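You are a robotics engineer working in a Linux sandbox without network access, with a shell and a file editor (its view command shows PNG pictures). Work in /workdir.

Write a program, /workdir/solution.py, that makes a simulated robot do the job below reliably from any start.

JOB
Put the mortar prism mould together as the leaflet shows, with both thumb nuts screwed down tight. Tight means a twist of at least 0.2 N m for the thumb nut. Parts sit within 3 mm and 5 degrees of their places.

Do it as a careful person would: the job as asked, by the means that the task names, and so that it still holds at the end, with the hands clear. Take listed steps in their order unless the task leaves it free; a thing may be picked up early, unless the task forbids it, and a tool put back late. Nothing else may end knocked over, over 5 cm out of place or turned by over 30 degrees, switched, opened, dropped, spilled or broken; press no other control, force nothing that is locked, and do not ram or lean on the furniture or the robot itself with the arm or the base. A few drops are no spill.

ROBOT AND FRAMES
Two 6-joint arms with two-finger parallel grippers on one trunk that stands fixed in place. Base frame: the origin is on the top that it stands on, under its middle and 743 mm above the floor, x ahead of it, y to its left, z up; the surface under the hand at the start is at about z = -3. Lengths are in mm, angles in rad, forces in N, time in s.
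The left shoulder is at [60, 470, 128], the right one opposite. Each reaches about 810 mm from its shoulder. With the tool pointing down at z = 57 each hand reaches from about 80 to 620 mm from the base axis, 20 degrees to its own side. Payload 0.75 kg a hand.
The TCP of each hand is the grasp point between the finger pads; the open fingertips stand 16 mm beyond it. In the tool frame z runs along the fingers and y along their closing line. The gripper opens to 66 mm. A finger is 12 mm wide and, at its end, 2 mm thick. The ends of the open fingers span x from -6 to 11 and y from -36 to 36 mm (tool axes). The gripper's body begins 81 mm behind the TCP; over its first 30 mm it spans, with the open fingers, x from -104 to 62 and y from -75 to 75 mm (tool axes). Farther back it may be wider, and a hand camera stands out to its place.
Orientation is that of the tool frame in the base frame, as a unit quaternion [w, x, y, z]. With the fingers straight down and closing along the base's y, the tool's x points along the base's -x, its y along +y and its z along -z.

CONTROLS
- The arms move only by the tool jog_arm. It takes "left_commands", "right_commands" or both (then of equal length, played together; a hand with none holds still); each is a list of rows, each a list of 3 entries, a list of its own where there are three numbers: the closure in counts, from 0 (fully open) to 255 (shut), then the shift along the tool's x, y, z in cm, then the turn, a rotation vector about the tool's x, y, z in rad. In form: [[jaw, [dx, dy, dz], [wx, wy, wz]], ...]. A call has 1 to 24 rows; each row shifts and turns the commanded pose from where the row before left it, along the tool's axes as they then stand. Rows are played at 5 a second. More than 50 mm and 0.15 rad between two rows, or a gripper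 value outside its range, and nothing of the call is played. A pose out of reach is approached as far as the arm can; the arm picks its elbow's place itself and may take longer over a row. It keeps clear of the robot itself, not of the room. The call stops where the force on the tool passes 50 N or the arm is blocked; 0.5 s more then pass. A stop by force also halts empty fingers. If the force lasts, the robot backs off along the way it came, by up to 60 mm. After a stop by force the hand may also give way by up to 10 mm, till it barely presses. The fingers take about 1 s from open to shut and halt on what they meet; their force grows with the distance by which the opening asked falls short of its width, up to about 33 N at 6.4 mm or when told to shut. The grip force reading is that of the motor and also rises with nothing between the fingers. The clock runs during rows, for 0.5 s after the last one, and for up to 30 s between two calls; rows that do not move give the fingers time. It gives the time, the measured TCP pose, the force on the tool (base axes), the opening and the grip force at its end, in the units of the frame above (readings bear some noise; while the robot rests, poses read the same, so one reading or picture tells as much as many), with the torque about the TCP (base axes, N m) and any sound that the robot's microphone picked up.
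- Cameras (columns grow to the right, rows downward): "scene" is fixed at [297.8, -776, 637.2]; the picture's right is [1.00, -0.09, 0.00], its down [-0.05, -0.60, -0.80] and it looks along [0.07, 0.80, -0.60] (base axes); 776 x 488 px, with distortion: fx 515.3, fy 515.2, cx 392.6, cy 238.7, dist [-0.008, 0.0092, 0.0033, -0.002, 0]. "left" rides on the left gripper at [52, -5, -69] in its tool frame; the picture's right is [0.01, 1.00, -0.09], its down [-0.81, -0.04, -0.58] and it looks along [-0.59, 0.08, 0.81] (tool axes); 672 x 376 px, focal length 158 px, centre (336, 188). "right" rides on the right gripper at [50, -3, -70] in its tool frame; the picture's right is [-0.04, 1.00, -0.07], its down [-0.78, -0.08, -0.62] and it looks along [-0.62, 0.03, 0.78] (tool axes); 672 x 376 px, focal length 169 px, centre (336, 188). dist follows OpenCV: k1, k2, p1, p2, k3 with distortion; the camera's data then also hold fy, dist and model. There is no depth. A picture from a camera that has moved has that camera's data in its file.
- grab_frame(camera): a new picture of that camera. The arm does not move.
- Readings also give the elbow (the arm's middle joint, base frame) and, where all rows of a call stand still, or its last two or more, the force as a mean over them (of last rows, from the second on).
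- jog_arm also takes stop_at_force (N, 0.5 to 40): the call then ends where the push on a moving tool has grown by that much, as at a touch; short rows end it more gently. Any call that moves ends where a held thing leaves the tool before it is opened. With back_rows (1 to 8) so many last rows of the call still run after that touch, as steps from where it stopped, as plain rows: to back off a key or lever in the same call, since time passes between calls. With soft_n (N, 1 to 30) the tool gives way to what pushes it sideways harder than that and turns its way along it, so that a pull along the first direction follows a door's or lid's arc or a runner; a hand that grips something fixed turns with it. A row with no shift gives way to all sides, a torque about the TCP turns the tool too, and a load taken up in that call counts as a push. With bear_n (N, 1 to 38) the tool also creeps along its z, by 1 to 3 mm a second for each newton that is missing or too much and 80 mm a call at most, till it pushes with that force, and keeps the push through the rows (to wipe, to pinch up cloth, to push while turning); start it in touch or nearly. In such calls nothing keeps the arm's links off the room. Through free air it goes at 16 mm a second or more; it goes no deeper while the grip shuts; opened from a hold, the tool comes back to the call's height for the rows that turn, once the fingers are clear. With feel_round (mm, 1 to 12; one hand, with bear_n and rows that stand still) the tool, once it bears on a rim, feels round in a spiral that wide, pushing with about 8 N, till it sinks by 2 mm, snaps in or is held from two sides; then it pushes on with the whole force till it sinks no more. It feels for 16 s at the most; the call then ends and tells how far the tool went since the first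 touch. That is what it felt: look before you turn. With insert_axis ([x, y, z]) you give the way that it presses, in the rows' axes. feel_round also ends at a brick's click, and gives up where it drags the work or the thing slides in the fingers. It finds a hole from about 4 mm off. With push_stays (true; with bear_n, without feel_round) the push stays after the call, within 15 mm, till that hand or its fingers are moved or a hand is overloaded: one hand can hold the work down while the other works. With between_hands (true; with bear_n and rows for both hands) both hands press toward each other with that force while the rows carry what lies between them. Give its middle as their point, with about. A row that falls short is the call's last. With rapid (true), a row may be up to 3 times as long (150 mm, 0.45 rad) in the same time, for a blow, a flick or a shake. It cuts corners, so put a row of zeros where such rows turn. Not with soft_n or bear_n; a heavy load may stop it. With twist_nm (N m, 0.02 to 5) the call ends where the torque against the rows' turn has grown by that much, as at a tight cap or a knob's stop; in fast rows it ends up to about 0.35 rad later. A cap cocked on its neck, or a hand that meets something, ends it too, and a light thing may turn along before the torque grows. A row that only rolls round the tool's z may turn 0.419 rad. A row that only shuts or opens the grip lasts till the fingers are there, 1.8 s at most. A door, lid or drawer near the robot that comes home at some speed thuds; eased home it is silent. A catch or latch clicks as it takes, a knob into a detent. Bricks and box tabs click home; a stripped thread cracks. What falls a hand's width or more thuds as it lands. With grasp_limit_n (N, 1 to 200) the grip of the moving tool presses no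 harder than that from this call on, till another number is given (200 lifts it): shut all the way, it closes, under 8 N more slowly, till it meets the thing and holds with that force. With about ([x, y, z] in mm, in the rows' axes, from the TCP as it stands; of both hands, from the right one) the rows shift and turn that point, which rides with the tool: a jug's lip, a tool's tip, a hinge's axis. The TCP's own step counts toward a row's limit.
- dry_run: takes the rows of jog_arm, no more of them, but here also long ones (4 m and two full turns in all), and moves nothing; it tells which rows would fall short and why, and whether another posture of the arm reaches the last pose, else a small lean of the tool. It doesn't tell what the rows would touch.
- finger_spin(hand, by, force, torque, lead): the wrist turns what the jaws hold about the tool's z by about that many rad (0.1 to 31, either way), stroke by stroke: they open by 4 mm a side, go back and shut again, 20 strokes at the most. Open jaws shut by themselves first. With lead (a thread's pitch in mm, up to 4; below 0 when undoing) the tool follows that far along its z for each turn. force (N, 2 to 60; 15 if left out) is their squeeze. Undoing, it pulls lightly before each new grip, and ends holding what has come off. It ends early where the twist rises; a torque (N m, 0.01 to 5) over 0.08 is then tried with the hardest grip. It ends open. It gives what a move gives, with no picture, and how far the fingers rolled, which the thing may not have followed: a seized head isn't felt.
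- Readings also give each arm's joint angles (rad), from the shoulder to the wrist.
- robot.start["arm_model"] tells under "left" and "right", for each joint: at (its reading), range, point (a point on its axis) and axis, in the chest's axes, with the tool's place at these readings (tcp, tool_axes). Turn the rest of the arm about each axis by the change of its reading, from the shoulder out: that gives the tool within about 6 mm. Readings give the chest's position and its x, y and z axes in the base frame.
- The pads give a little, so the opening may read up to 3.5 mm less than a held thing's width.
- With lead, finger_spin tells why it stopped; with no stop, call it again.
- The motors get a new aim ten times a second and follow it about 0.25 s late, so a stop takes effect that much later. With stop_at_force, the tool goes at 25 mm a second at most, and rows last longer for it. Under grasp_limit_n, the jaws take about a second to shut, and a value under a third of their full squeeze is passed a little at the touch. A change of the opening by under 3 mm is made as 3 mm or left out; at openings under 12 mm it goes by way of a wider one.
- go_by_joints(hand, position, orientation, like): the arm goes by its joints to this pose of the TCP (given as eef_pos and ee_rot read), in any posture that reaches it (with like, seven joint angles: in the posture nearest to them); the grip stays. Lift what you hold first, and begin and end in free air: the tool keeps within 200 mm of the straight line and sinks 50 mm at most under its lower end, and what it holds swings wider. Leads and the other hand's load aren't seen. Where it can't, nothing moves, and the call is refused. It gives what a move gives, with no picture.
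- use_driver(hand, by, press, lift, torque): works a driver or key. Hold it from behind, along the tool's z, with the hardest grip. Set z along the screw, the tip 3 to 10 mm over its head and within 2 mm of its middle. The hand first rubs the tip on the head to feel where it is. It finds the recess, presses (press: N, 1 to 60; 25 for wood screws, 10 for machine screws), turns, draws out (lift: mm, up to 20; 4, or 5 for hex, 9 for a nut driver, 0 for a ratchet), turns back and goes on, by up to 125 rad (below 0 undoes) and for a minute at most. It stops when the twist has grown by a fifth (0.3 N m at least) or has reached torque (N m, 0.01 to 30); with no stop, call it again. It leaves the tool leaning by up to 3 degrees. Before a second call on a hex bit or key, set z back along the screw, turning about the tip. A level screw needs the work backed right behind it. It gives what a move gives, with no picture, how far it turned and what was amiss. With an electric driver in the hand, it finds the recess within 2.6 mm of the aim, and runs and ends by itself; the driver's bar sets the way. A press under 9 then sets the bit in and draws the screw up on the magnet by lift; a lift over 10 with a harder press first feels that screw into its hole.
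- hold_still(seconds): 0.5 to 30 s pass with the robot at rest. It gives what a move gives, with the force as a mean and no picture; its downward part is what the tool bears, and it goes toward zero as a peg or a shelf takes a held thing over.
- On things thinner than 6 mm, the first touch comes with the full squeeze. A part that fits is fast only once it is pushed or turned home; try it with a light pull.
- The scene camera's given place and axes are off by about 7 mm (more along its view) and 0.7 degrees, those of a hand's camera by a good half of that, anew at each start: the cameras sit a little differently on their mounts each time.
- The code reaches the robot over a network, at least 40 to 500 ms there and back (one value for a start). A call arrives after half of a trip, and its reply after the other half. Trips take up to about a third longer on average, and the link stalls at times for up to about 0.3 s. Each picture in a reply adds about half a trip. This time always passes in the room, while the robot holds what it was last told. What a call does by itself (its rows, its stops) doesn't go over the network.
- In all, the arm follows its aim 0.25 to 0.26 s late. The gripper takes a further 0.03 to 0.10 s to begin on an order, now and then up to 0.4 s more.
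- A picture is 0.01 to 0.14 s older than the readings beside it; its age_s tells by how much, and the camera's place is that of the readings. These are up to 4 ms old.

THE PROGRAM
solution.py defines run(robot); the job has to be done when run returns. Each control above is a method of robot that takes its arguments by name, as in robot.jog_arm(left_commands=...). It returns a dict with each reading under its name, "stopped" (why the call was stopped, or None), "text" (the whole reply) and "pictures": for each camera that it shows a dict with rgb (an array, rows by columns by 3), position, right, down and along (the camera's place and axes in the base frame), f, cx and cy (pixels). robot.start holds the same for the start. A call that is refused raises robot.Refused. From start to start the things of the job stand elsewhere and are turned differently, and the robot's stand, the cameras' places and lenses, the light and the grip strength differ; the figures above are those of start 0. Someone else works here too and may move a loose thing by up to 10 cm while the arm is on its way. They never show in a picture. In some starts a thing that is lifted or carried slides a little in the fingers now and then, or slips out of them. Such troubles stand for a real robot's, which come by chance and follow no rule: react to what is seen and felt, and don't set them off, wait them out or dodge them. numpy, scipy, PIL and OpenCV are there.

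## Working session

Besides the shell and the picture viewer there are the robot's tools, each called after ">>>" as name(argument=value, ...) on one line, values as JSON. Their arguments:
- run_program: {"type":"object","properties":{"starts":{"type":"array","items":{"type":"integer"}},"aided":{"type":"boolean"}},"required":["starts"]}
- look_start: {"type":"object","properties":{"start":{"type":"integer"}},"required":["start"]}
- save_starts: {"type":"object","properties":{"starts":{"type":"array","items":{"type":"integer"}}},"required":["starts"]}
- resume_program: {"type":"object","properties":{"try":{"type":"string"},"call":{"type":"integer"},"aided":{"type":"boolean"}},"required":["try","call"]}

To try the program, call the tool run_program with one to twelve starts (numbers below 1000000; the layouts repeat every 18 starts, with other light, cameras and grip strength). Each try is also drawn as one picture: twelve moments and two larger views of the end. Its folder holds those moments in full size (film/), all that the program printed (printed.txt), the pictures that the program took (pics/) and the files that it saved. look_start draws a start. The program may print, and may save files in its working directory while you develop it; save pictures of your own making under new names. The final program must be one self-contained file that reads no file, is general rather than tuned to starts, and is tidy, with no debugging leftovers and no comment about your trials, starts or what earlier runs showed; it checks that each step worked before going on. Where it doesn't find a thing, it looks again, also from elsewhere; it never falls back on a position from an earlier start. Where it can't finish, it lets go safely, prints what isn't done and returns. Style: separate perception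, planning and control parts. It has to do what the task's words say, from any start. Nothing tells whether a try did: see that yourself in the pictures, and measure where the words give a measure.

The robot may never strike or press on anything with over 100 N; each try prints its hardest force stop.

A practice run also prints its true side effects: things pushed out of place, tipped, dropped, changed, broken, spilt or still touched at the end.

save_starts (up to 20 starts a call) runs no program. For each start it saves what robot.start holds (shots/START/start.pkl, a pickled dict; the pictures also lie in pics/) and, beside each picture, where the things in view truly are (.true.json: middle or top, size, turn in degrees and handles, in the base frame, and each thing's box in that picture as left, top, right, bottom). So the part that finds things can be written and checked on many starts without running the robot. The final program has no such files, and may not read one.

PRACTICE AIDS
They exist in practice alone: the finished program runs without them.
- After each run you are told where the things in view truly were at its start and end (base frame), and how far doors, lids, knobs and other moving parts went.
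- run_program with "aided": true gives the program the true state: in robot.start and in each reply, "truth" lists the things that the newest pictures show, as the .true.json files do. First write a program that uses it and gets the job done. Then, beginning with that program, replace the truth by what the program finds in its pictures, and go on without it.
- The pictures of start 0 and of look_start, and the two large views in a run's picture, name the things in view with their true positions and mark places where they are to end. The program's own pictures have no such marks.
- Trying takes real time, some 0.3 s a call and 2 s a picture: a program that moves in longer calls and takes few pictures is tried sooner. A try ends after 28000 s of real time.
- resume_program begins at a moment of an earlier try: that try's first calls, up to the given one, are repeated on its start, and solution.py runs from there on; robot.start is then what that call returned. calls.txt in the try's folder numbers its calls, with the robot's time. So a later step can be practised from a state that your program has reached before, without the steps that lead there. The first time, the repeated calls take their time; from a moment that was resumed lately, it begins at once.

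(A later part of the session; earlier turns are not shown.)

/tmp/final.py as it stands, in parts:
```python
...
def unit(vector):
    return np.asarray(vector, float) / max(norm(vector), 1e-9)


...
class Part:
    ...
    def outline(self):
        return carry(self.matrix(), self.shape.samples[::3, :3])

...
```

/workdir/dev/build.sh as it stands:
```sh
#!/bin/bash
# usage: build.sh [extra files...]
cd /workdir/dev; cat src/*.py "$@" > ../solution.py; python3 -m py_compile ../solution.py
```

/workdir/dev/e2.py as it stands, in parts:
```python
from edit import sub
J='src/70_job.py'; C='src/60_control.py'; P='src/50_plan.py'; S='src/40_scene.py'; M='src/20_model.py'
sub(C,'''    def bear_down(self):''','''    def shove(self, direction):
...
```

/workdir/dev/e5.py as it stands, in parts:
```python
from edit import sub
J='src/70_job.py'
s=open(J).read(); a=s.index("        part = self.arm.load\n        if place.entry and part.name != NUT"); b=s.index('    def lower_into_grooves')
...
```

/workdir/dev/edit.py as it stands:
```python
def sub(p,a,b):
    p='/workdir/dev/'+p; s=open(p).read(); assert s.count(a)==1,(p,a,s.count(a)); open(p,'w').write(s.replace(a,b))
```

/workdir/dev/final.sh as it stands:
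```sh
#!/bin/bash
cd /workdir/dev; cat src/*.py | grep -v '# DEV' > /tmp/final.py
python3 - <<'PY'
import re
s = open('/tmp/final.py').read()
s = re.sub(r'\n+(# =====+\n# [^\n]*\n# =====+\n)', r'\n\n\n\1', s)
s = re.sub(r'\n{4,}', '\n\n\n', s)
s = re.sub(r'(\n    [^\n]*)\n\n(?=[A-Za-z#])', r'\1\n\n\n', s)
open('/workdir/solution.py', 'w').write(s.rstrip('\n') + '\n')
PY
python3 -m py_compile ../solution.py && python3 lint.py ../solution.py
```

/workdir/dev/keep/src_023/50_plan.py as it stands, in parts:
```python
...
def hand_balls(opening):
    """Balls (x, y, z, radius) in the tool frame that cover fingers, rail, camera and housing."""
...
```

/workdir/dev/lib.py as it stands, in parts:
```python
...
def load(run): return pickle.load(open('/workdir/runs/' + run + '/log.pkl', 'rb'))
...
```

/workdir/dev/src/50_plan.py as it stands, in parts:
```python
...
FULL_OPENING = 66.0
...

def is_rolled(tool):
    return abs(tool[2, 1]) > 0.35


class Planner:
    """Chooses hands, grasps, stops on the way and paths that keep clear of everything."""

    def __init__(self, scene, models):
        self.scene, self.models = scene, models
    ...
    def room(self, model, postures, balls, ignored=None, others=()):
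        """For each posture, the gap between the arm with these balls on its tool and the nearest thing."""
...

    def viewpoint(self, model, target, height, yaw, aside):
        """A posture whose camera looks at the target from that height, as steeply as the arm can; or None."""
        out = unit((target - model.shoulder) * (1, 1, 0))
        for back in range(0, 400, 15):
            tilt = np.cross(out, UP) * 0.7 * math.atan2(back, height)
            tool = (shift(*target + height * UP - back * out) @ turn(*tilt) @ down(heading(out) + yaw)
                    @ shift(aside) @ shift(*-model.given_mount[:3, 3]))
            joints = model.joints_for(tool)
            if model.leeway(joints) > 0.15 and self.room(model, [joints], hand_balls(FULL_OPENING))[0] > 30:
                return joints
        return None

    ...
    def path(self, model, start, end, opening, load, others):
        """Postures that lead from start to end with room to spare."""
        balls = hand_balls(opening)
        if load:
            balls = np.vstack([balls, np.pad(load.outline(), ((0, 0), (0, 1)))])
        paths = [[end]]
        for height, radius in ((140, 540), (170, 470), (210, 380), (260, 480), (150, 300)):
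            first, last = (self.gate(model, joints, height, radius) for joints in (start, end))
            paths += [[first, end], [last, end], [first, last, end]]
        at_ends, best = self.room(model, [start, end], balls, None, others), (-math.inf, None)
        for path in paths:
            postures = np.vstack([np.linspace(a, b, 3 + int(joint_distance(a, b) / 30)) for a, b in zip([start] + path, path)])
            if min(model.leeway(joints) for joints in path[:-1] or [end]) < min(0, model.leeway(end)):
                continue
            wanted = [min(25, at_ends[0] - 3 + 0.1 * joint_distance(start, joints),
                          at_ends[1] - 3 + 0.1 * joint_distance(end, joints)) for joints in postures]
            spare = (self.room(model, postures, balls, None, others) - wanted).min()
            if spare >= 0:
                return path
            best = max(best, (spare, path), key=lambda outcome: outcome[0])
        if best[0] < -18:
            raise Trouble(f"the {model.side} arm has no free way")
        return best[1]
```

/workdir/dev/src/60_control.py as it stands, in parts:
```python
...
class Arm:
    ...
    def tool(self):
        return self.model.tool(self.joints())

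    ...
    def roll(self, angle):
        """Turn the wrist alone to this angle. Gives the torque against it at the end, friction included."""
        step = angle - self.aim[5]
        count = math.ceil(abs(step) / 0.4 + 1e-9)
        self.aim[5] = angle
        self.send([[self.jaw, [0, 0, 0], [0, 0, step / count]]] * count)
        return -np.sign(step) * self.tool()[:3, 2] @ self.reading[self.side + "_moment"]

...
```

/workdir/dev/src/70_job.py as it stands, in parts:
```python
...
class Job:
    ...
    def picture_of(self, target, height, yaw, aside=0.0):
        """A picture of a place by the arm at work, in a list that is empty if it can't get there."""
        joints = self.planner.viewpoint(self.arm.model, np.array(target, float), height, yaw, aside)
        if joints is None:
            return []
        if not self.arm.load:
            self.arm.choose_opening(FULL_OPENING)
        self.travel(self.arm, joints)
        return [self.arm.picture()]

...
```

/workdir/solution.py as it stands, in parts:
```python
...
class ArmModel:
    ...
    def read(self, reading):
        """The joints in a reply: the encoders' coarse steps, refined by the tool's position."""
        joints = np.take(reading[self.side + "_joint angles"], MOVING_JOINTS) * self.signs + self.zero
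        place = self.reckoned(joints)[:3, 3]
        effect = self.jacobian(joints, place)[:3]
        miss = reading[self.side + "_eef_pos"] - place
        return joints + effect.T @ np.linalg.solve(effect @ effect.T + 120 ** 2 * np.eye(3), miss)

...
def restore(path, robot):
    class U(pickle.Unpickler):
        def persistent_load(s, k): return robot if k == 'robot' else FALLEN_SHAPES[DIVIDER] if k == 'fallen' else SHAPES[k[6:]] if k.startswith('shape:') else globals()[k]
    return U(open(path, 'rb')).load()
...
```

```bash
cd /workdir/runs/049_start150; grep -vE 'nudge|ins h|swung' out.txt | cut -c1-200 | head -110
```

```text
SAVED 963 t=0 real 1388
   leaflet [0.85, 0.83, 0.84, 0.76, 0.76, 0.71, 0.71, 0.66, 0.72]
   search False ['divider'] 11 [('d', 0.91, [326.0, 189.0, 18.0]), ('d', 0.91, [326.0, 189.0, 18.0]), ('d', 0.9, [327.0, 146.0, 18.0])]
     new divider [326.18 189.45  18.27] lean 0 novelty 1.00 0.90
     new divider [327.38 145.61  18.27] lean 0 novelty 0.98 0.91
   search False ['divider'] 11 [('d', 0.91, [326.0, 189.0, 19.0]), ('d', 0.91, [326.0, 189.0, 19.0]), ('d', 0.9, [327.0, 146.0, 19.0])]
     new divider [326.01 189.3   18.77] lean 0 novelty 1.00 0.92
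     new divider [327.14 145.51  18.87] lean 0 novelty 0.98 0.91
   search False ['divider'] 11 [('d', 0.91, [326.0, 189.0, 19.0]), ('d', 0.91, [326.0, 189.0, 19.0]), ('d', 0.9, [327.0, 145.0, 19.0])]
     new divider [326.   189.28  18.77] lean 0 novelty 1.00 0.92
     new divider [327.12 145.48  18.87] lean 0 novelty 0.98 0.91
     review base None [390.78 -24.48   5.72] 0.86 [0.4 0.1 0.0 | -0.02 0.02 0.00]
     review end plate 1 [308.49   5.17  24.77] 0.92 [-0.2 -0.1 0.0 | 0.03 0.11 -0.05]
     review end plate 0 [472.2  -54.61  24.86] 0.86 [-0.0 -0.1 0.0 | 0.03 -0.10 -0.02]
     review divider 2 [396.87  -1.23  24.67] 0.90 [-0.1 0.0 0.0 | 0.39 -0.00 -0.01]
     review divider 3 [413.1   43.68  24.35] 0.87 [-0.1 -0.1 -0.1 | -0.04 0.00 0.03]
     review thumb nut 1 [290.5   11.83  33.89] 0.93 [-0.2 -0.2 0.2 | -0.04 0.46 0.00]
     review thumb nut 0 [490.48 -60.48  35.36] 0.88 [-0.3 -0.1 0.5 | 0.10 -0.50 0.00]
     review divider None [326.08 189.19  18.79] 0.93 [0.1 -0.1 0.1 | -0.07 -0.12 0.02]
     review divider None [327.11 145.37  18.79] 0.92 [0.0 -0.1 -0.2 | -0.05 0.06 0.02]
SAVED 1007 t=1598 real 1486
ROUTE divider 1007 [326.08 189.19  18.79] [('left', (0, 30), array([383., -47.,   6.]))]
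  [000] pick 0.85 [-1.0 0.3 0.0 | -0.00 0.00 0.26] [-0.2 -0.0 0.2 | -0.00 -0.02 0.00]
  [001] pick 0.84 [-1.2 0.7 0.0 | 0.00 0.00 0.13] [-0.2 -0.1 0.2 | -0.18 0.05 -0.11]
   closed 9.2 9.226112371446188 [0.4 -0.3 -1.0 | -0.09 0.31 0.10]
  [002] load 0.65 [-0.0 0.3 -0.0 | 0.03 -0.00 -0.30] 9.2
SAVED 1029 t=1654 real 1524
DELIVER divider 1029 [('left', (0, 30), array([383., -47.,   6.]))]
  [003] load 0.69 [0.0 0.0 -0.0 | 0.00 -0.00 -0.07] 9.2
  [004] bearings 0.77 [-1.3 0.4 -0.0 | -0.00 -0.00 -0.33] [0.7 -0.0 0.5 | 0.12 -0.00 0.04]
  [005] load 0.72 [-0.0 -0.0 -0.0 | -0.00 -0.00 0.02] 9.2
  [006] bearings 0.75 [-0.5 0.1 0.0 | -0.00 0.00 -0.02] [0.2 -0.1 0.3 | 0.11 0.03 0.07]
  [007] end 0.0
  [008] end 0.0
   inserted -0.3
  [009] bearings 0.80 [-0.2 -0.1 0.0 | -0.00 0.00 0.02] [-0.0 -0.1 0.2 | 0.10 0.03 0.06]
   left 0.88 [-0.4 -0.0 -0.0 | 0.01 -0.00 -0.12] 
SAVED 1068 t=1707 real 1591
ROUTE divider 1068 [327.11 145.37  18.79] [('left', (0, 40), array([364., -91.,   6.]))]
  [010] pick 0.86 [-2.2 0.4 0.1 | 0.00 0.01 -0.65] [-0.2 0.1 0.8 | -0.00 0.05 -0.01]
  [011] pick 0.75 [-2.7 0.7 0.1 | -0.00 0.04 -0.56] [-0.0 -0.1 0.8 | 0.07 -0.02 0.06]
   closed 9.2 9.226112371446188 [-0.0 -0.6 -0.9 | 0.16 0.09 0.08]
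  [012] end 11.0
  [013] load 0.61 [-4.0 0.2 7.0 | 0.03 2.68 -0.42] 9.2
SAVED 1086 t=1729 real 1610
DELIVER divider 1086 [('left', (0, 40), array([364., -91.,   6.]))]
  [014] load 0.59 [0.0 -0.1 0.0 | 0.00 0.00 -0.37] 9.2
  [015] bearings 0.73 [-0.3 0.1 0.0 | -0.00 -0.00 -0.24] [0.0 -0.0 0.5 | 0.12 -0.14 0.07]
  [016] load 0.57 [0.0 0.1 0.0 | 0.01 0.00 -0.15] 9.2
  [017] bearings 0.74 [-0.1 0.0 0.0 | -0.00 -0.00 0.01] [0.0 -0.0 0.2 | 0.11 -0.11 0.09]
  [018] end -7.75
   not inserted 32.3
TROUBLE 1115 the divider doesn't go into its place 
   #1121 jog_arm stopped in row 6 (left hand): the force on the tool passed its limit at 50 N (the readings are from after the stop); the commanded pose is now the measured one ['stops so far: 1, the 
TROUBLE 1121 the left arm was stopped in row 6 (left hand): the force on the tool passed its limit at 50 N (the readings are from after the stop); the commanded pose is now the measured one 
   #1122 jog_arm None ['stops so far: 1, the hardest at 50 N']
   #1123 jog_arm None ['stops so far: 1, the hardest at 50 N']
   #1124 jog_arm None ['stops so far: 1, the hardest at 50 N']
   #1125 jog_arm None ['stops so far: 1, the hardest at 50 N']
   #1126 jog_arm None ['stops so far: 1, the hardest at 50 N']
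   #1127 jog_arm None ['stops so far: 1, the hardest at 50 N']
   #1128 jog_arm None ['stops so far: 1, the hardest at 50 N']
   #1129 jog_arm None ['stops so far: 1, the hardest at 50 N']
   #1130 jog_arm None ['stops so far: 1, the hardest at 50 N']
   #1131 jog_arm None ['stops so far: 1, the hardest at 50 N']
   #1132 jog_arm None ['stops so far: 1, the hardest at 50 N']
   #1133 jog_arm None ['stops so far: 1, the hardest at 50 N']
   #1134 jog_arm None ['stops so far: 1, the hardest at 50 N']
   #1136 jog_arm None ['stops so far: 1, the hardest at 50 N']
   #1138 jog_arm None ['stops so far: 1, the hardest at 50 N']
   #1140 jog_arm None ['stops so far: 1, the hardest at 50 N']
     review base None [390.94 -24.65   5.73] 0.75 [0.1 -0.1 0.0 | 0.00 0.02 0.04]
     review end plate 1 [308.3    5.09  24.93] 0.86 [-0.1 -0.1 0.1 | 0.04 0.13 -0.03]
     review end plate 0 [472.31 -54.42  24.74] 0.86 [-0.2 -0.1 0.0 | 0.01 -0.05 -0.03]
     review divider 2 [398.76  -1.25  24.7 ] 0.92 [0.1 0.2 0.1 | 1.02 -0.01 0.01]
     review divider 3 [414.36  43.9   24.34] 0.84 [-0.2 0.3 -0.0 | 1.21 -0.00 0.00]
     review thumb nut 1 [290.12  11.76  36.08] 0.82 [-0.2 -0.1 0.3 | 0.09 -0.18 0.00]
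     review thumb nut 0 [490.76 -60.5   34.86] 0.87 [-0.0 0.0 -0.5 | 0.11 -0.13 -0.00]
     review divider 1 [380.8  -45.84  24.91] 0.89 [-0.1 0.2 0.0 | 0.84 -0.00 -0.02]
   search False ['divider'] 7 [('d', 0.19, [365.0, -91.0, 25.0]), ('d', 0.55, [433.0, 509.0, 10.0]), ('d', 0.55, [270.0, 505.0, 10.0])]
   search True ['divider'] 46 [('d', 0.75, [354.0, -118.0, 9.0]), ('d', 0.75, [354.0, -118.0, 9.0]), ('d', 0.75, [354.0, -118.0, 9.0])]
     new divider [ 353.84 -117.86    8.76] lean 80 novelty 0.94 0.80
     review base None [390.89 -24.61   5.74] 0.85 [0.0 0.1 0.0 | -0.01 0.02 0.01]
     review end plate 1 [308.26   5.15  24.97] 0.86 [-0.1 -0.0 0.1 | 0.04 0.13 -0.00]
     review end plate 0 [472.23 -54.4   24.75] 0.86 [-0.0 -0.1 0.0 | 0.00 -0.04 -0.02]
     review divider 2 [398.7   -1.21  24.72] 0.92 [-0.2 0.2 0.0 | 0.98 -0.01 -0.01]
     review divider 3 [415.67  43.48  24.31] 0.86 [0.0 0.4 -0.0 | 1.19 0.00 -0.03]
     review thumb nut 1 [290.07  11.83  36.16] 0.82 [-0.0 -0.0 -0.1 | 0.06 0.00 0.00]
     review thumb nut 0 [490.77 -60.46  34.88] 0.87 [-0.0 0.0 -0.1 | 0.19 -0.01 -0.00]
     review divider 1 [382.11 -46.39  24.89] 0.90 [-0.3 0.2 -0.0 | 0.68 0.00 -0.02]
     review divider None [ 353.74 -117.82    8.81] 0.84 [-0.1 0.0 0.0 | 0.02 0.04 -0.06]
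  [019] around
  [020] around
  [021] around
  [022] around
SAVED 1141 t=1818 real 1714
ROUTE divider 1141 [ 353.74 -117.82    8.81] [('right', 'edgewise', array([ 338., -128.,    5.]))]
   #1142 jog_arm None ['stops so far: 1, the hardest at 50 N']
   #1143 jog_arm None ['stops so far: 1, the hardest at 50 N']
  [023] pick 0.73 [-0.7 0.7 -0.0 | -1.09 0.30 -0.17] [-0.1 0.0 -0.0 | -0.05 0.03 0.01]
   #1145 jog_arm None ['stops so far: 1, the hardest at 50 N']
   #1146 jog_arm None ['stops so far: 1, the hardest at 50 N']
  [024] pick 0.77 [-0.7 0.7 -0.2 | -1.37 0.71 -0.15] [-0.2 0.1 -0.3 | -0.03 0.11 0.06]
   #1148 jog_arm None ['stops so far: 1, the hardest at 50 N']
   #1149 jog_arm None ['stops so far: 1, the hardest at 50 N']
   #1150 jog_arm None ['stops so far: 1, the hardest at 50 N']
   #1151 jog_arm None ['stops so far: 1, the hardest at 50 N']
   #1152 jog_arm None ['stops so far: 1, the hardest at 50 N']
   #1153 jog_arm None ['stops so far: 1, the hardest at 50 N']
   closed 38.0 38.045824212149235 [-0.2 -0.2 0.7 | -0.03 0.38 0.16]
```

```bash
cd /workdir/runs/049_start150; awk '/SAVED 1086/{p=1} p{print} /TROUBLE 1121/{exit}' out.txt | cut -c1-170; python3 - <<'EOF'
import pickle, numpy as np
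np.set_printoptions(suppress=True, precision=2, linewidth=200)
s, log = pickle.load(open('log.pkl','rb'))
for n in range(1112, 1124):
    name,k,r = log[n-964]
    rows = k.get('left_commands') or []
    print(n, name, len(rows), np.sum([x[1] for x in rows],0)*10 if rows else '', r.get('left_eef_pos'), r.get('left_ft_force'), r.get('left_gripper_width'))
EOF
```

```text
SAVED 1086 t=1729 real 1610
DELIVER divider 1086 [('left', (0, 40), array([364., -91.,   6.]))]
       swung left [-1.17  0.27  1.74  0.77  1.02  1.52] [318.7 151.3 122.6 | -168.06 -1.82 -58.90]
       swung left [-1.21  0.97  0.66  0.54  1.13  2.09] [364.4 -89.4 116.0 | 162.53 -27.77 54.54]
       nudge [-1.9 -0.9 -0.0 | 0.04 -0.38 -1.14] rise -8.6 stir 0.0 z 104.4 press -4.7 [0.5 0.2 0.7] [ -4. -34.   8.   5. -10.  16.]
       nudge [0.5 -2.6 -0.0 | -0.71 -0.83 -0.32] rise 0.0 stir 0.0 z 104.1 press -4.2 [0.7 0.1 0.4] [ -3. -39.  17.  11. -19.   8.]
  [014] load 0.59 [0.0 -0.1 0.0 | 0.00 0.00 -0.37] 9.2
  [015] bearings 0.73 [-0.3 0.1 0.0 | -0.00 -0.00 -0.24] [0.0 -0.0 0.5 | 0.12 -0.14 0.07]
       nudge [0.5 -0.0 -0.0 | -0.27 -0.94 -0.38] rise -9.8 stir 0.0 z 84.9 press -7.8 [0.6 0.2 0.8] [ -3. -42.  -1.   8.  -1.  12.]
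       nudge [2.6 -6.5 0.0 | -1.87 -1.20 0.29] rise 2.5 stir 0.0 z 86.6 press -8.2 [0.6 0.1 0.8] [ -3. -46.   1.  18. -20.  -3.]
  [016] load 0.57 [0.0 0.1 0.0 | 0.01 0.00 -0.15] 9.2
  [017] bearings 0.74 [-0.1 0.0 0.0 | -0.00 -0.00 0.01] [0.0 -0.0 0.2 | 0.11 -0.11 0.09]
     ins h 44.1 behind 0.0
       nudge [1.9 -1.8 -0.0 | -0.51 -0.98 0.20] rise -0.0 stir 0.0 z 88.1 press -9.0 [0.7 0.1 0.5] [ -3. -46.   4.  16. -19.  -3.]
     ins h 45.5 behind 1.4
       nudge [0.1 -0.7 -0.0 | -0.05 -0.48 -0.04] rise -2.2 stir 0.0 z 88.2 press -5.3 [0.7 0.  0.5] [ -4. -42.   7.  14. -10.   3.]
     ins h 45.6 behind 3.6
       nudge [-0.4 1.2 -0.0 | 0.60 -0.33 -0.08] rise -2.3 stir 0.0 z 84.5 press -4.6 [0.7 0.  0.8] [ -4. -39.   1.  12.  -5.   8.]
     ins h 41.9 behind 1.8
       nudge [0.0 -0.1 -0.0 | 0.30 -0.40 0.02] rise -2.0 stir 0.0 z 83.8 press -3.8 [0.7 0.  0.8] [ -3. -33.  -2.  10.  -7.   7.]
     ins h 41.2 behind 2.9
       nudge [0.0 -0.0 -0.0 | 0.30 -0.33 0.11] rise -2.0 stir 0.0 z 83.2 press -2.6 [0.7 0.  0.8] [ -4. -26.  -6.   8.  -1.  11.]
     ins h 40.6 behind 4.0
       nudge [-0.3 0.6 -0.0 | 0.56 -0.24 0.07] rise -2.0 stir 0.0 z 81.8 press -5.6 [0.7 0.1 0.8] [ -3. -21.  -7.   9.  -8.   9.]
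     ins h 39.2 behind 4.2
       nudge [0.5 -0.8 -0.0 | 0.19 -0.42 -0.00] rise -0.0 stir 0.0 z 82.4 press -2.9 [0.7 0.1 0.8] [ -3. -20.  -7.  11.  -6.   9.]
     ins h 39.8 behind 4.4
       nudge [0.5 0.4 -0.0 | 0.52 -0.38 0.02] rise -2.0 stir 0.0 z 82.2 press -1.5 [0.7 0.  0.8] [ -3. -14.  -9.   9.   1.  11.]
     ins h 39.6 behind 5.8
       nudge [0.1 1.2 -0.0 | 0.69 -0.17 0.19] rise -0.0 stir 0.0 z 81.3 press -5.0 [0.7 0.  0.8] [ -3. -18.  -4.  10. -12.  10.]
     ins h 38.7 behind 4.3
       nudge [-0.1 -1.0 -0.0 | 0.11 -0.29 -0.26] rise -0.0 stir 0.0 z 81.5 press -1.3 [0.7 0.  0.8] [ -3. -18.  -4.   8.  -6.  13.]
     ins h 38.9 behind 4.1
       nudge [-0.3 0.1 -0.0 | 0.31 -0.19 -0.10] rise -2.0 stir 0.0 z 81.0 press -1.5 [0.7 0.1 0.8] [ -3. -13.  -4.   5.  -5.  16.]
     ins h 38.4 behind 5.1
       nudge [-0.6 0.2 -0.0 | 0.27 -0.09 -0.03] rise -2.0 stir 0.0 z 77.1 press -2.2 [0.7 0.6 0.8] [ -2. -13.  -4.   1.  -5.  15.]
     ins h 34.5 behind 2.7
       nudge [-0.5 -0.4 -0.0 | -0.18 -0.10 0.10] rise -3.5 stir 0.0 z 73.8 press -0.8 [0.7 0.7 0.8] [ -3. -11.  -4.  -0.  -6.  12.]
  [018] end -7.75
   not inserted 32.3
       nudge [0.0 0.0 0.0 | 0.00 0.00 0.00] rise 5.0 stir 0.0 z 73.6 press -7.1 [0. 0. 0.] [ -3. -20. -15.   2.  -6.  12.]
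       nudge [0.1 -0.1 0.0 | 0.02 -0.10 -0.05] rise 5.0 stir 0.0 z 74.7 press -8.2 [0.  0.  0.3] [ -3. -28. -21.   9.  -6.  12.]
       nudge [0.7 1.4 0.0 | 0.40 -0.35 -0.07] rise 5.0 stir 0.0 z 79.2 press -9.6 [0.  0.  0.7] [ -3. -37. -17.  11.  -7.  14.]
       nudge [-0.0 2.8 0.0 | 0.59 -0.14 -0.13] rise 5.0 stir 0.0 z 84.1 press -10.9 [0.  0.  0.9] [ -3. -47.  -7.  13.  -5.  10.]
       nudge [-1.1 2.9 0.0 | 0.27 0.06 0.14] rise 5.0 stir 0.0 z 83.8 press -11.7 [0.  0.  0.6] [ -3. -60.  -8.   5.   1.  13.]
       nudge [-0.9 1.1 0.0 | -0.27 0.12 0.16] rise 5.0 stir 0.0 z 89.2 press -11.6 [0.  0.4 0.8] [ -4. -65.  -4.   6.  -7.   9.]
       nudge [-1.0 0.2 0.0 | -0.20 0.08 0.01] rise 5.0 stir 0.0 z 96.4 press -11.6 [0.  0.7 0.3] [ -4. -60. -11.   2.  -2.  11.]
TROUBLE 1115 the divider doesn't go into its place 
       nudge [0.0 0.0 0.0 | 0.00 0.00 0.00] rise 5.0 stir 0.0 z 88.8 press -4.9 [0. 0. 0.] [ -3. -22. -12.   6.  -6.  10.]
       nudge [0.4 -0.3 0.0 | -0.01 -0.23 -0.11] rise 5.0 stir 0.0 z 91.4 press -9.2 [0.  0.  0.4] [ -3. -29. -17.   8. -10.  11.]
       nudge [-0.1 0.4 0.0 | 0.21 -0.13 -0.22] rise 5.0 stir 0.0 z 96.6 press -10.0 [0.  0.  0.7] [ -3. -35. -14.   6.  -9.  16.]
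   #1121 jog_arm stopped in row 6 (left hand): the force on the tool passed its limit at 50 N (the readings are from after the stop); the commanded pose is now the measur
TROUBLE 1121 the left arm was stopped in row 6 (left hand): the force on the tool passed its limit at 50 N (the readings are from after the stop); the commanded pose is n
1112 jog_arm 1 [ 4.31 -1.42 -6.23] [366.7, -90.3, 89.2] [-1.1, 5.9, -10.6] 9.2
1113 jog_arm 1 [ 3.29 -1.42 -6.39] [366.5, -88.9, 88.9] [2.4, -6.3, -11.4] 9.2
1114 jog_arm 1 [ 4.4   0.2  -6.24] [366.6, -88.0, 94.3] [3.2, -10.2, -11.3] 9.2
1115 jog_arm 1 [ 3.13 -0.07 -5.4 ] [366.5, -87.2, 101.4] [4.2, -9.4, -11.2] 9.2
1116 jog_arm 5 [-25.57  -4.04  29.47] [365.3, -86.3, 94.3] [0.2, -0.4, -2.9] 9.2
1117 jog_arm 1 [ 5.84  1.19 -6.15] [364.9, -86.0, 93.9] [-0.2, 0.2, -4.6] 9.2
1118 jog_arm 1 [ 7.08  2.06 -6.19] [365.4, -86.7, 96.4] [-4.2, 13.0, -8.8] 9.2
1119 jog_arm 1 [ 5.21  0.51 -5.91] [366.4, -87.9, 101.6] [-2.7, 10.4, -9.6] 9.2
1120 jog_arm 6 [ 39.    -1.84 -55.16] [365.8, -86.3, 153.5] [1.2, -3.2, -12.3] 9.2
1121 jog_arm 9 [-31.12 -49.54 -13.18] [360.7, -55.8, 121.1] [-8.5, 17.4, -8.7] 9.2
1122 jog_arm 5 [ 0. -0. -0.] [358.0, -58.3, 121.1] [-9.1, 20.6, -10.5] 9.2
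1123 jog_arm 1 [-2.05 -2.11  8.88] [360.6, -60.3, 117.5] [1.0, -1.4, -3.1] 9.2
```

```bash
cd /workdir/dev; cat mv.py; python3 mv.py 049_start150 12 14 16 18
```

```text
import sys,glob,cv2,numpy as np
R='/workdir/runs/'+sys.argv[1]+'/'
ims=[cv2.imread(glob.glob(R+'v%03d*'%int(i))[0]) for i in sys.argv[2:]]
if len(ims)>1:
    ims+=[ims[0]*0]*(len(ims)%2); im=cv2.resize(np.vstack([np.hstack(ims[i:i+2]) for i in range(0,len(ims),2)]),None,fx=.7,fy=.7,interpolation=cv2.INTER_AREA)
else: im=ims[0]
cv2.imwrite('/tmp/a.png',im)
```

```bash
cd /workdir/runs/049_start150; python3 - <<'EOF'
import pickle, numpy as np
from scipy.spatial.transform import Rotation as R
np.set_printoptions(suppress=True, precision=2, linewidth=200)
s, log = pickle.load(open('log.pkl','rb'))
for n in range(1120, 1127):
    name,k,r = log[n-964]
    print(n, r.get('left_eef_pos'), r['left_joint angles'], R.from_quat(np.roll(r['left_ee_rot'],-1)).as_matrix()[:,2], r['left_ft_force'], r['left_moment'], r['t'])
name,k,r = log[1121-964]
print(r['text'][:900])
p = np.array(log[1120-964][2]['left_eef_pos']); Rm = R.from_quat(np.roll(log[1120-964][2]['left_ee_rot'],-1))
for row in k['left_commands']:
    p = p + Rm.apply(np.array(row[1])*10); Rm = Rm*R.from_rotvec(row[2]); print(p, Rm.as_matrix()[:,2], Rm.as_matrix()[:,0])
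EOF
ls film | head -30
```

```text
1120 [365.8, -86.3, 153.5] [1.213, 0.792, 0.0, 0.712, -0.501, 1.253, -2.199] [ 0.56 -0.18 -0.81] [1.2, -3.2, -12.3] [-0.14, -0.11, 0.0] 1772.2
1121 [360.7, -55.8, 121.1] [1.127, 0.782, 0.0, 0.756, -0.239, 1.347, -2.253] [ 0.32 -0.13 -0.94] [-8.5, 17.4, -8.7] [0.11, 0.02, -0.03] 1774.3
1122 [358.0, -58.3, 121.1] [1.134, 0.785, 0.0, 0.75, -0.244, 1.347, -2.253] [ 0.32 -0.13 -0.94] [-9.1, 20.6, -10.5] [-0.04, 0.01, -0.09] 1776.2
1123 [360.6, -60.3, 117.5] [1.134, 0.787, 0.0, 0.764, -0.255, 1.318, -2.251] [ 0.33 -0.14 -0.93] [1.0, -1.4, -3.1] [0.04, 0.1, 0.05] 1777.6
1124 [357.5, -54.2, 101.0] [1.134, 0.785, 0.0, 0.813, -0.255, 1.307, -2.251] [ 0.32 -0.11 -0.94] [3.0, -6.0, -3.0] [0.12, -0.09, -0.05] 1778.8
1125 [357.4, -56.6, 91.9] [1.136, 0.787, 0.0, 0.845, -0.253, 1.262, -2.225] [ 0.32 -0.12 -0.94] [0.4, -1.4, -3.2] [0.15, -0.05, -0.05] 1779.8
1126 [356.3, -57.5, 78.4] [1.138, 0.785, 0.0, 0.894, -0.26, 1.21, -2.22] [ 0.32 -0.13 -0.94] [5.3, -10.5, 3.3] [0.16, 0.11, -0.06] 1780.9
t: 1774.3
left_eef_pos: [360.7, -55.8, 121.1]
left_ee_rot: [0.044, 0.976, -0.128, 0.168]
left_ft_force: [-8.5, 17.4, -8.7]
left_moment: [0.11, 0.02, -0.03]
left_gripper_width: 9.2
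left_finger_force: 32.9
left_joint angles: [1.127, 0.782, 0.0, 0.756, -0.239, 1.347, -2.253]
left_elbow: [169.1, 240.8, 299.1]
right_eef_pos: [295.1, -541.8, 203.2]
right_ee_rot: [-0.005, -0.011, 1.0, 0.014]
right_ft_force: [-0.8, -1.8, -0.2]
right_moment: [0.13, 0.05, 0.07]
right_gripper_width: 65.8
right_finger_force: 0.0
right_joint angles: [-0.316, -0.358, 0.0, 2.019, 0.023, 1.501, -0.34]
right_elbow: [13.0, -455.0, 430.0]
left joints allow a turn about the tool's z of: [0.698, -5.236]
chest position: [-0.0, -0.0, 128.1]
chest axes: [[1.0, 0.0, -0.0001], [0.0, 1.0, 0.0], [0.0001, 0.0, 1.0]]
stops so far: 1, the hardest at 50 N
stopped in row 6 (left hand): the force on the tool passed its limit at 50 N (the
[365.85 -84.27 152.72] [ 0.54 -0.18 -0.82] [ 0.78 -0.26  0.57]
[365.73 -78.52 150.7 ] [ 0.51 -0.17 -0.84] [ 0.8  -0.25  0.54]
[364.88 -70.04 148.25] [ 0.45 -0.17 -0.88] [ 0.84 -0.24  0.48]
[362.83 -60.19 146.37] [ 0.38 -0.17 -0.91] [ 0.89 -0.22  0.41]
[359.58 -50.39 145.81] [ 0.3  -0.17 -0.94] [ 0.92 -0.2   0.33]
[355.7  -41.81 146.69] [ 0.22 -0.17 -0.96] [ 0.95 -0.18  0.25]
[352.04 -35.25 148.45] [ 0.16 -0.18 -0.97] [ 0.97 -0.17  0.19]
[349.47 -31.17 150.11] [ 0.12 -0.19 -0.97] [ 0.98 -0.16  0.15]
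[348.54 -29.79 150.78] [ 0.1  -0.19 -0.98] [ 0.98 -0.16  0.14]
00_0s.png
01_57s.png
02_101s.png
03_210s.png
04_352s.png
05_494s.png
06_756s.png
07_994s.png
08_1226s.png
09_1509s.png
10_1763s.png
11_2097s.png
```

View /tmp/a.png

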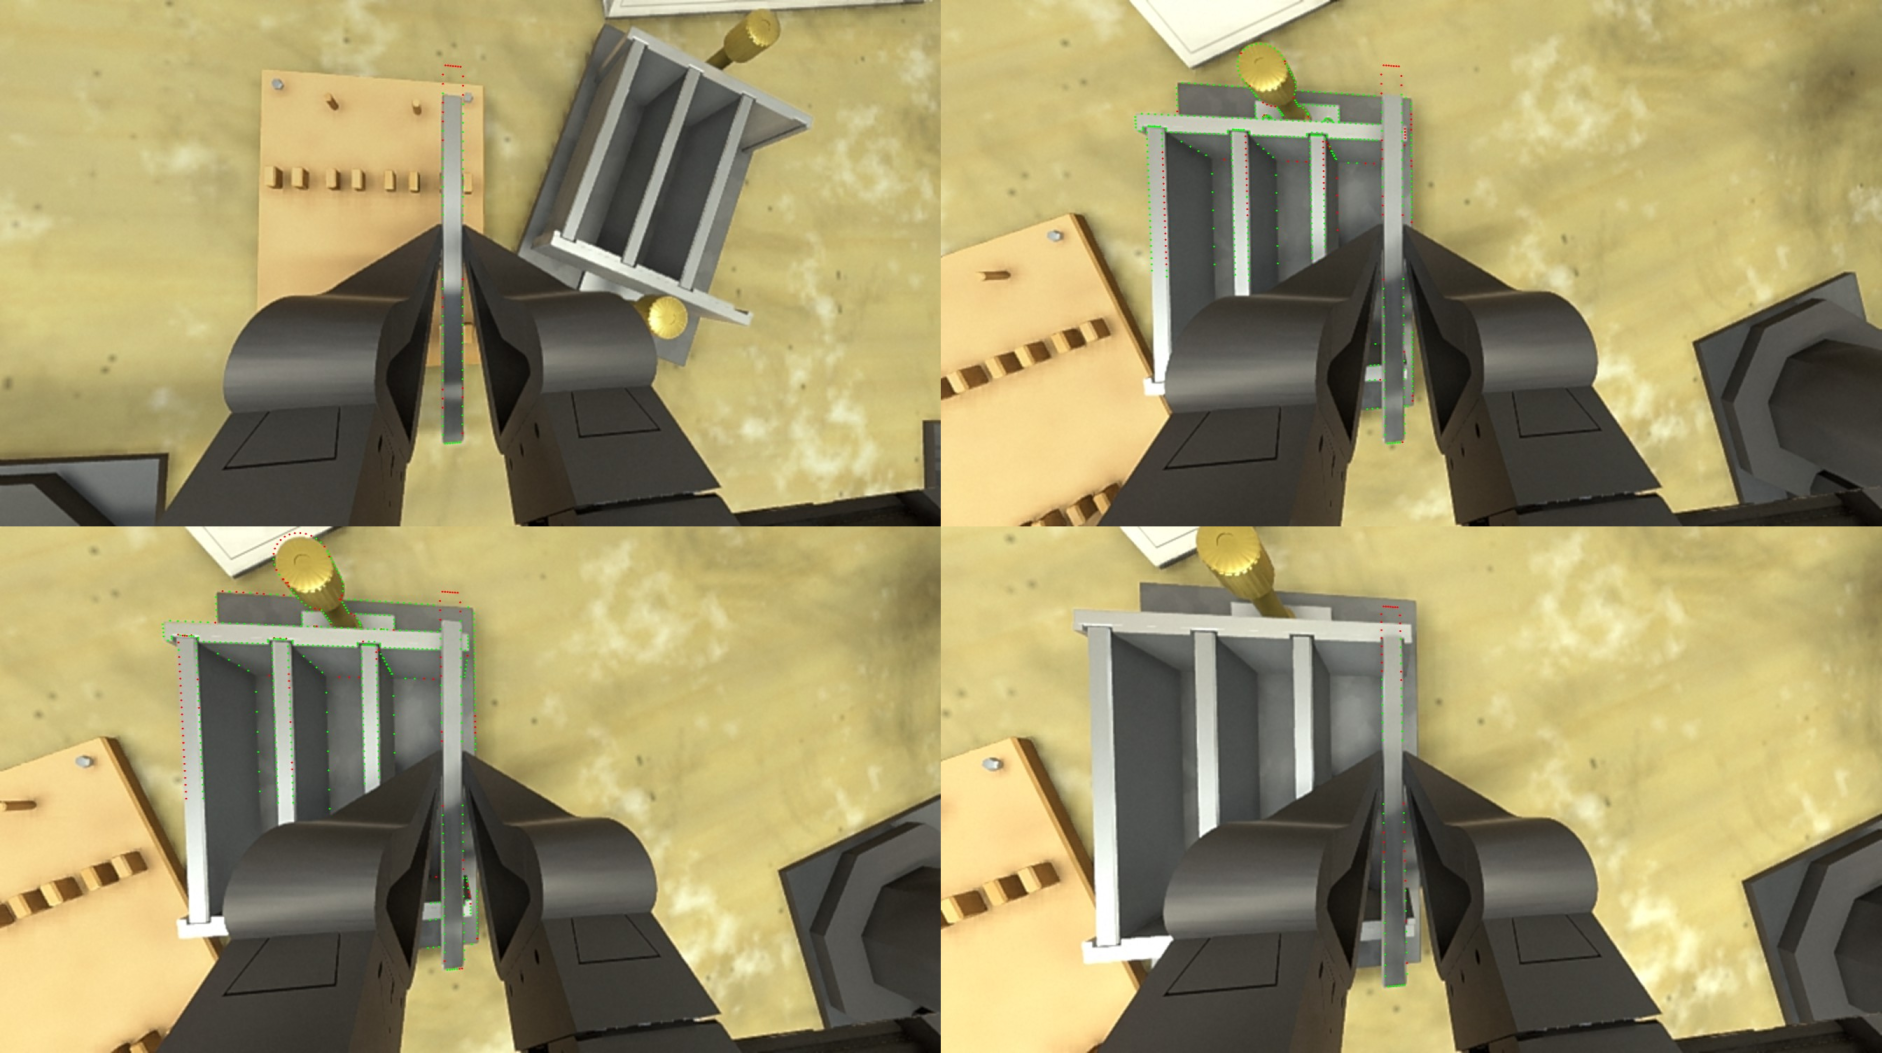

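```bash
cd /workdir/dev; cat > /tmp/e.py <<'EOF'
from edit import sub
sub('src/50_plan.py', '''def is_rolled(tool):
    return abs(tool[2, 1]) > 0.35
''', '''def is_rolled(tool):
    return abs(tool[2, 1]) > 0.35


def laden_balls(opening, load):
    """Balls in the tool frame that cover a hand and the part in it, if any."""
    return np.vstack([hand_balls(opening)] + ([np.pad(load.outline(), ((0, 0), (0, 1)))] if load else []))
''')
sub('src/50_plan.py', '''        balls = hand_balls(opening)
        if load:
            balls = np.vstack([balls, np.pad(load.outline(), ((0, 0), (0, 1)))])
        paths = [[end]]
''', '''        balls, paths = laden_balls(opening, load), [[end]]
''')
sub('src/50_plan.py', '''    def viewpoint(self, model, target, height, yaw, aside):
        """A posture whose camera looks at the target from that height, as steeply as the arm can; or None."""
        out = unit((target - model.shoulder) * (1, 1, 0))
''', '''    def viewpoint(self, model, load, target, height, yaw, aside):
        """A posture whose camera looks at the target from that height, as steeply as the arm can; or None.

        A load that hangs low adds to the height.
        """
        out, balls = unit((target - model.shoulder) * (1, 1, 0)), laden_balls(FULL_OPENING, load)
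        height += max(0, balls[:, 2].max() - 45)
''')
sub('src/50_plan.py', "self.room(model, [joints], hand_balls(FULL_OPENING))[0] > 30", "self.room(model, [joints], balls)[0] > 30")
sub('src/70_job.py', "self.planner.viewpoint(self.arm.model, np.array", "self.planner.viewpoint(self.arm.model, self.arm.load, np.array")
EOF
PYTHONPATH=. python3 /tmp/e.py; ./build.sh devhooks.py devrun.py; grep -l "end [0-9-]" ../runs/04[68]*/out.txt | head -0; grep -hE "\] end " ../runs/04[68]_*/out.txt | awk '{print $3}' | sort -n | uniq -c | tr '\n' ' '; echo; grep -h "ROUTE divider" ../runs/04[68]_*/out.txt | grep -oE "\[\('(left|right)', \(0, -?[0-9]+\)" | sed 's/.*0, //' | sort -n | uniq -c
```

```text
      1 -9.75       1 -7.75       1 -6.25       1 -5.5       1 -4.25       1 -3.75       1 -2.0      79 -0.0      69 0.0       2 3.25       1 3.75       1 4.0       3 4.25       2 4.5       1 4.75       1 5.25       1 6.25       1 6.5       1 7.0       2 7.75       2 8.0       1 9.75       1 11.0       1 12.75       1 14.0       1 17.25 
      3 -10)
      4 0)
     35 10)
     45 20)
      5 30)
      2 40)
```

```bash
cd /workdir/dev; grep -n "laden_balls" src/*.py; ls ../runs | tail -3; tail -5 ../solution.py | cut -c1-120
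```

```text
src/50_plan.py:75:def laden_balls(opening, load):
src/50_plan.py:286:        out, balls = unit((target - model.shoulder) * (1, 1, 0)), laden_balls(FULL_OPENING, load)
src/50_plan.py:307:        balls, paths = laden_balls(opening, load), [[end]]
048_start159
048_start160
049_start150
        done = job.work(); job.stand_back()
        say('END', done, job.undone(), robot.n, robot.t, 'real %.0f' % (time.time() - _t0)); print('END', done, job.undo
    except Exception:
        import traceback; say(traceback.format_exc()); raise
    finally: robot.dump()
```

>>> resume_program(try="048_start150", call=963)

```text
start 150: the program ran to its end; ended at 1820 s after 188 calls; force stops 0; side effects: none; picture: runs/050_start150/film.png
truly, at the start (base frame, mm): mould base middle [389.0, -25.0, 10.0], turned -20.0 degrees; end plate middle [193.0, -268.0, 14.0], turned 61.0 degrees; end plate middle [332.0, -429.0, 14.0], turned -103.0 degrees; mould divider middle [322.0, 276.0, 22.0], turned 2.0 degrees; mould divider middle [323.0, 232.0, 22.0], turned 2.0 degrees; mould divider middle [325.0, 189.0, 22.0], turned 2.0 degrees; mould divider middle [326.0, 145.0, 22.0], turned 2.0 degrees; thumb nut middle [245.0, 337.0, 7.0], turned 140.0 degrees; thumb nut middle [431.0, 360.0, 7.0], turned -163.0 degrees; leaflet middle [686.0, -170.0, 119.0], turned -79.0 degrees
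truly, at the end (base frame, mm): mould base middle [389.0, -24.0, 10.0], turned -20.0 degrees; end plate middle [297.0, 9.0, 27.0], turned 160.0 degrees; end plate middle [481.0, -58.0, 27.0], turned -19.0 degrees; mould divider middle [413.0, 43.0, 27.0], turned 160.0 degrees; mould divider middle [397.0, -2.0, 27.0], turned 160.0 degrees; mould divider middle [381.0, -47.0, 27.0], turned 160.0 degrees; mould divider middle [365.0, -92.0, 27.0], turned -20.0 degrees; thumb nut middle [290.0, 11.0, 38.0], turned 145.0 degrees; thumb nut middle [489.0, -60.0, 38.0], turned -89.0 degrees
END True []
```

```bash
mkdir -p /tmp/w && cd /tmp/w && cat > t.py <<'EOF'
exec(open('/workdir/solution.py').read())
import glob
for path in ['/workdir/runs/049_start150/job_1086.pkl', '/workdir/runs/048_start150/job_0062.pkl', '/workdir/runs/048_start150/job_0163.pkl', '/workdir/runs/048_start150/job_0805.pkl']:
    job = restore(path, None); arm = job.arm
    target = np.r_[365., -87, 10]
    print(path[-25:], arm.side, arm.load.name)
    for load in (None, arm.load):
        row = []
        for yaw in (-2.3, -0.8, 0.4, 1.9):
            j = job.planner.viewpoint(arm.model, load, target, 225, yaw, 70)
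            row.append(None if j is None else (round(arm.model.tool(j)[2, 3]), round(job.planner.room(arm.model, [j], laden_balls(9, arm.load))[0])))
        print('   with load' if load else '   without  ', row)
EOF
python3 t.py; cd /workdir/dev; ./final.sh
```

```text
049_start150/job_1086.pkl left divider
   without   [(172, 60), (165, 40), (164, 30), (169, 58)]
   with load [(205, 93), (198, 72), (197, 55), (202, 86)]
048_start150/job_0062.pkl right end plate
   without   [(162, 118), (162, 118), (162, 118), (162, 118)]
   with load [(162, 118), (162, 118), (162, 118), (162, 118)]
048_start150/job_0163.pkl left thumb nut
   without   [(172, 115), (165, 84), (164, 72), (169, 85)]
   with load [(172, 115), (165, 84), (164, 72), (169, 85)]
048_start150/job_0805.pkl left divider
   without   [(172, 92), (165, 74), (164, 39), (169, 84)]
   with load [(180, 98), (174, 76), (172, 48), (177, 91)]
unused globals []
unused attrs set()
2428 lines; over 130: []
words [(365, '"""One arm\'s kinematics, with the errors that lie between it')]
```

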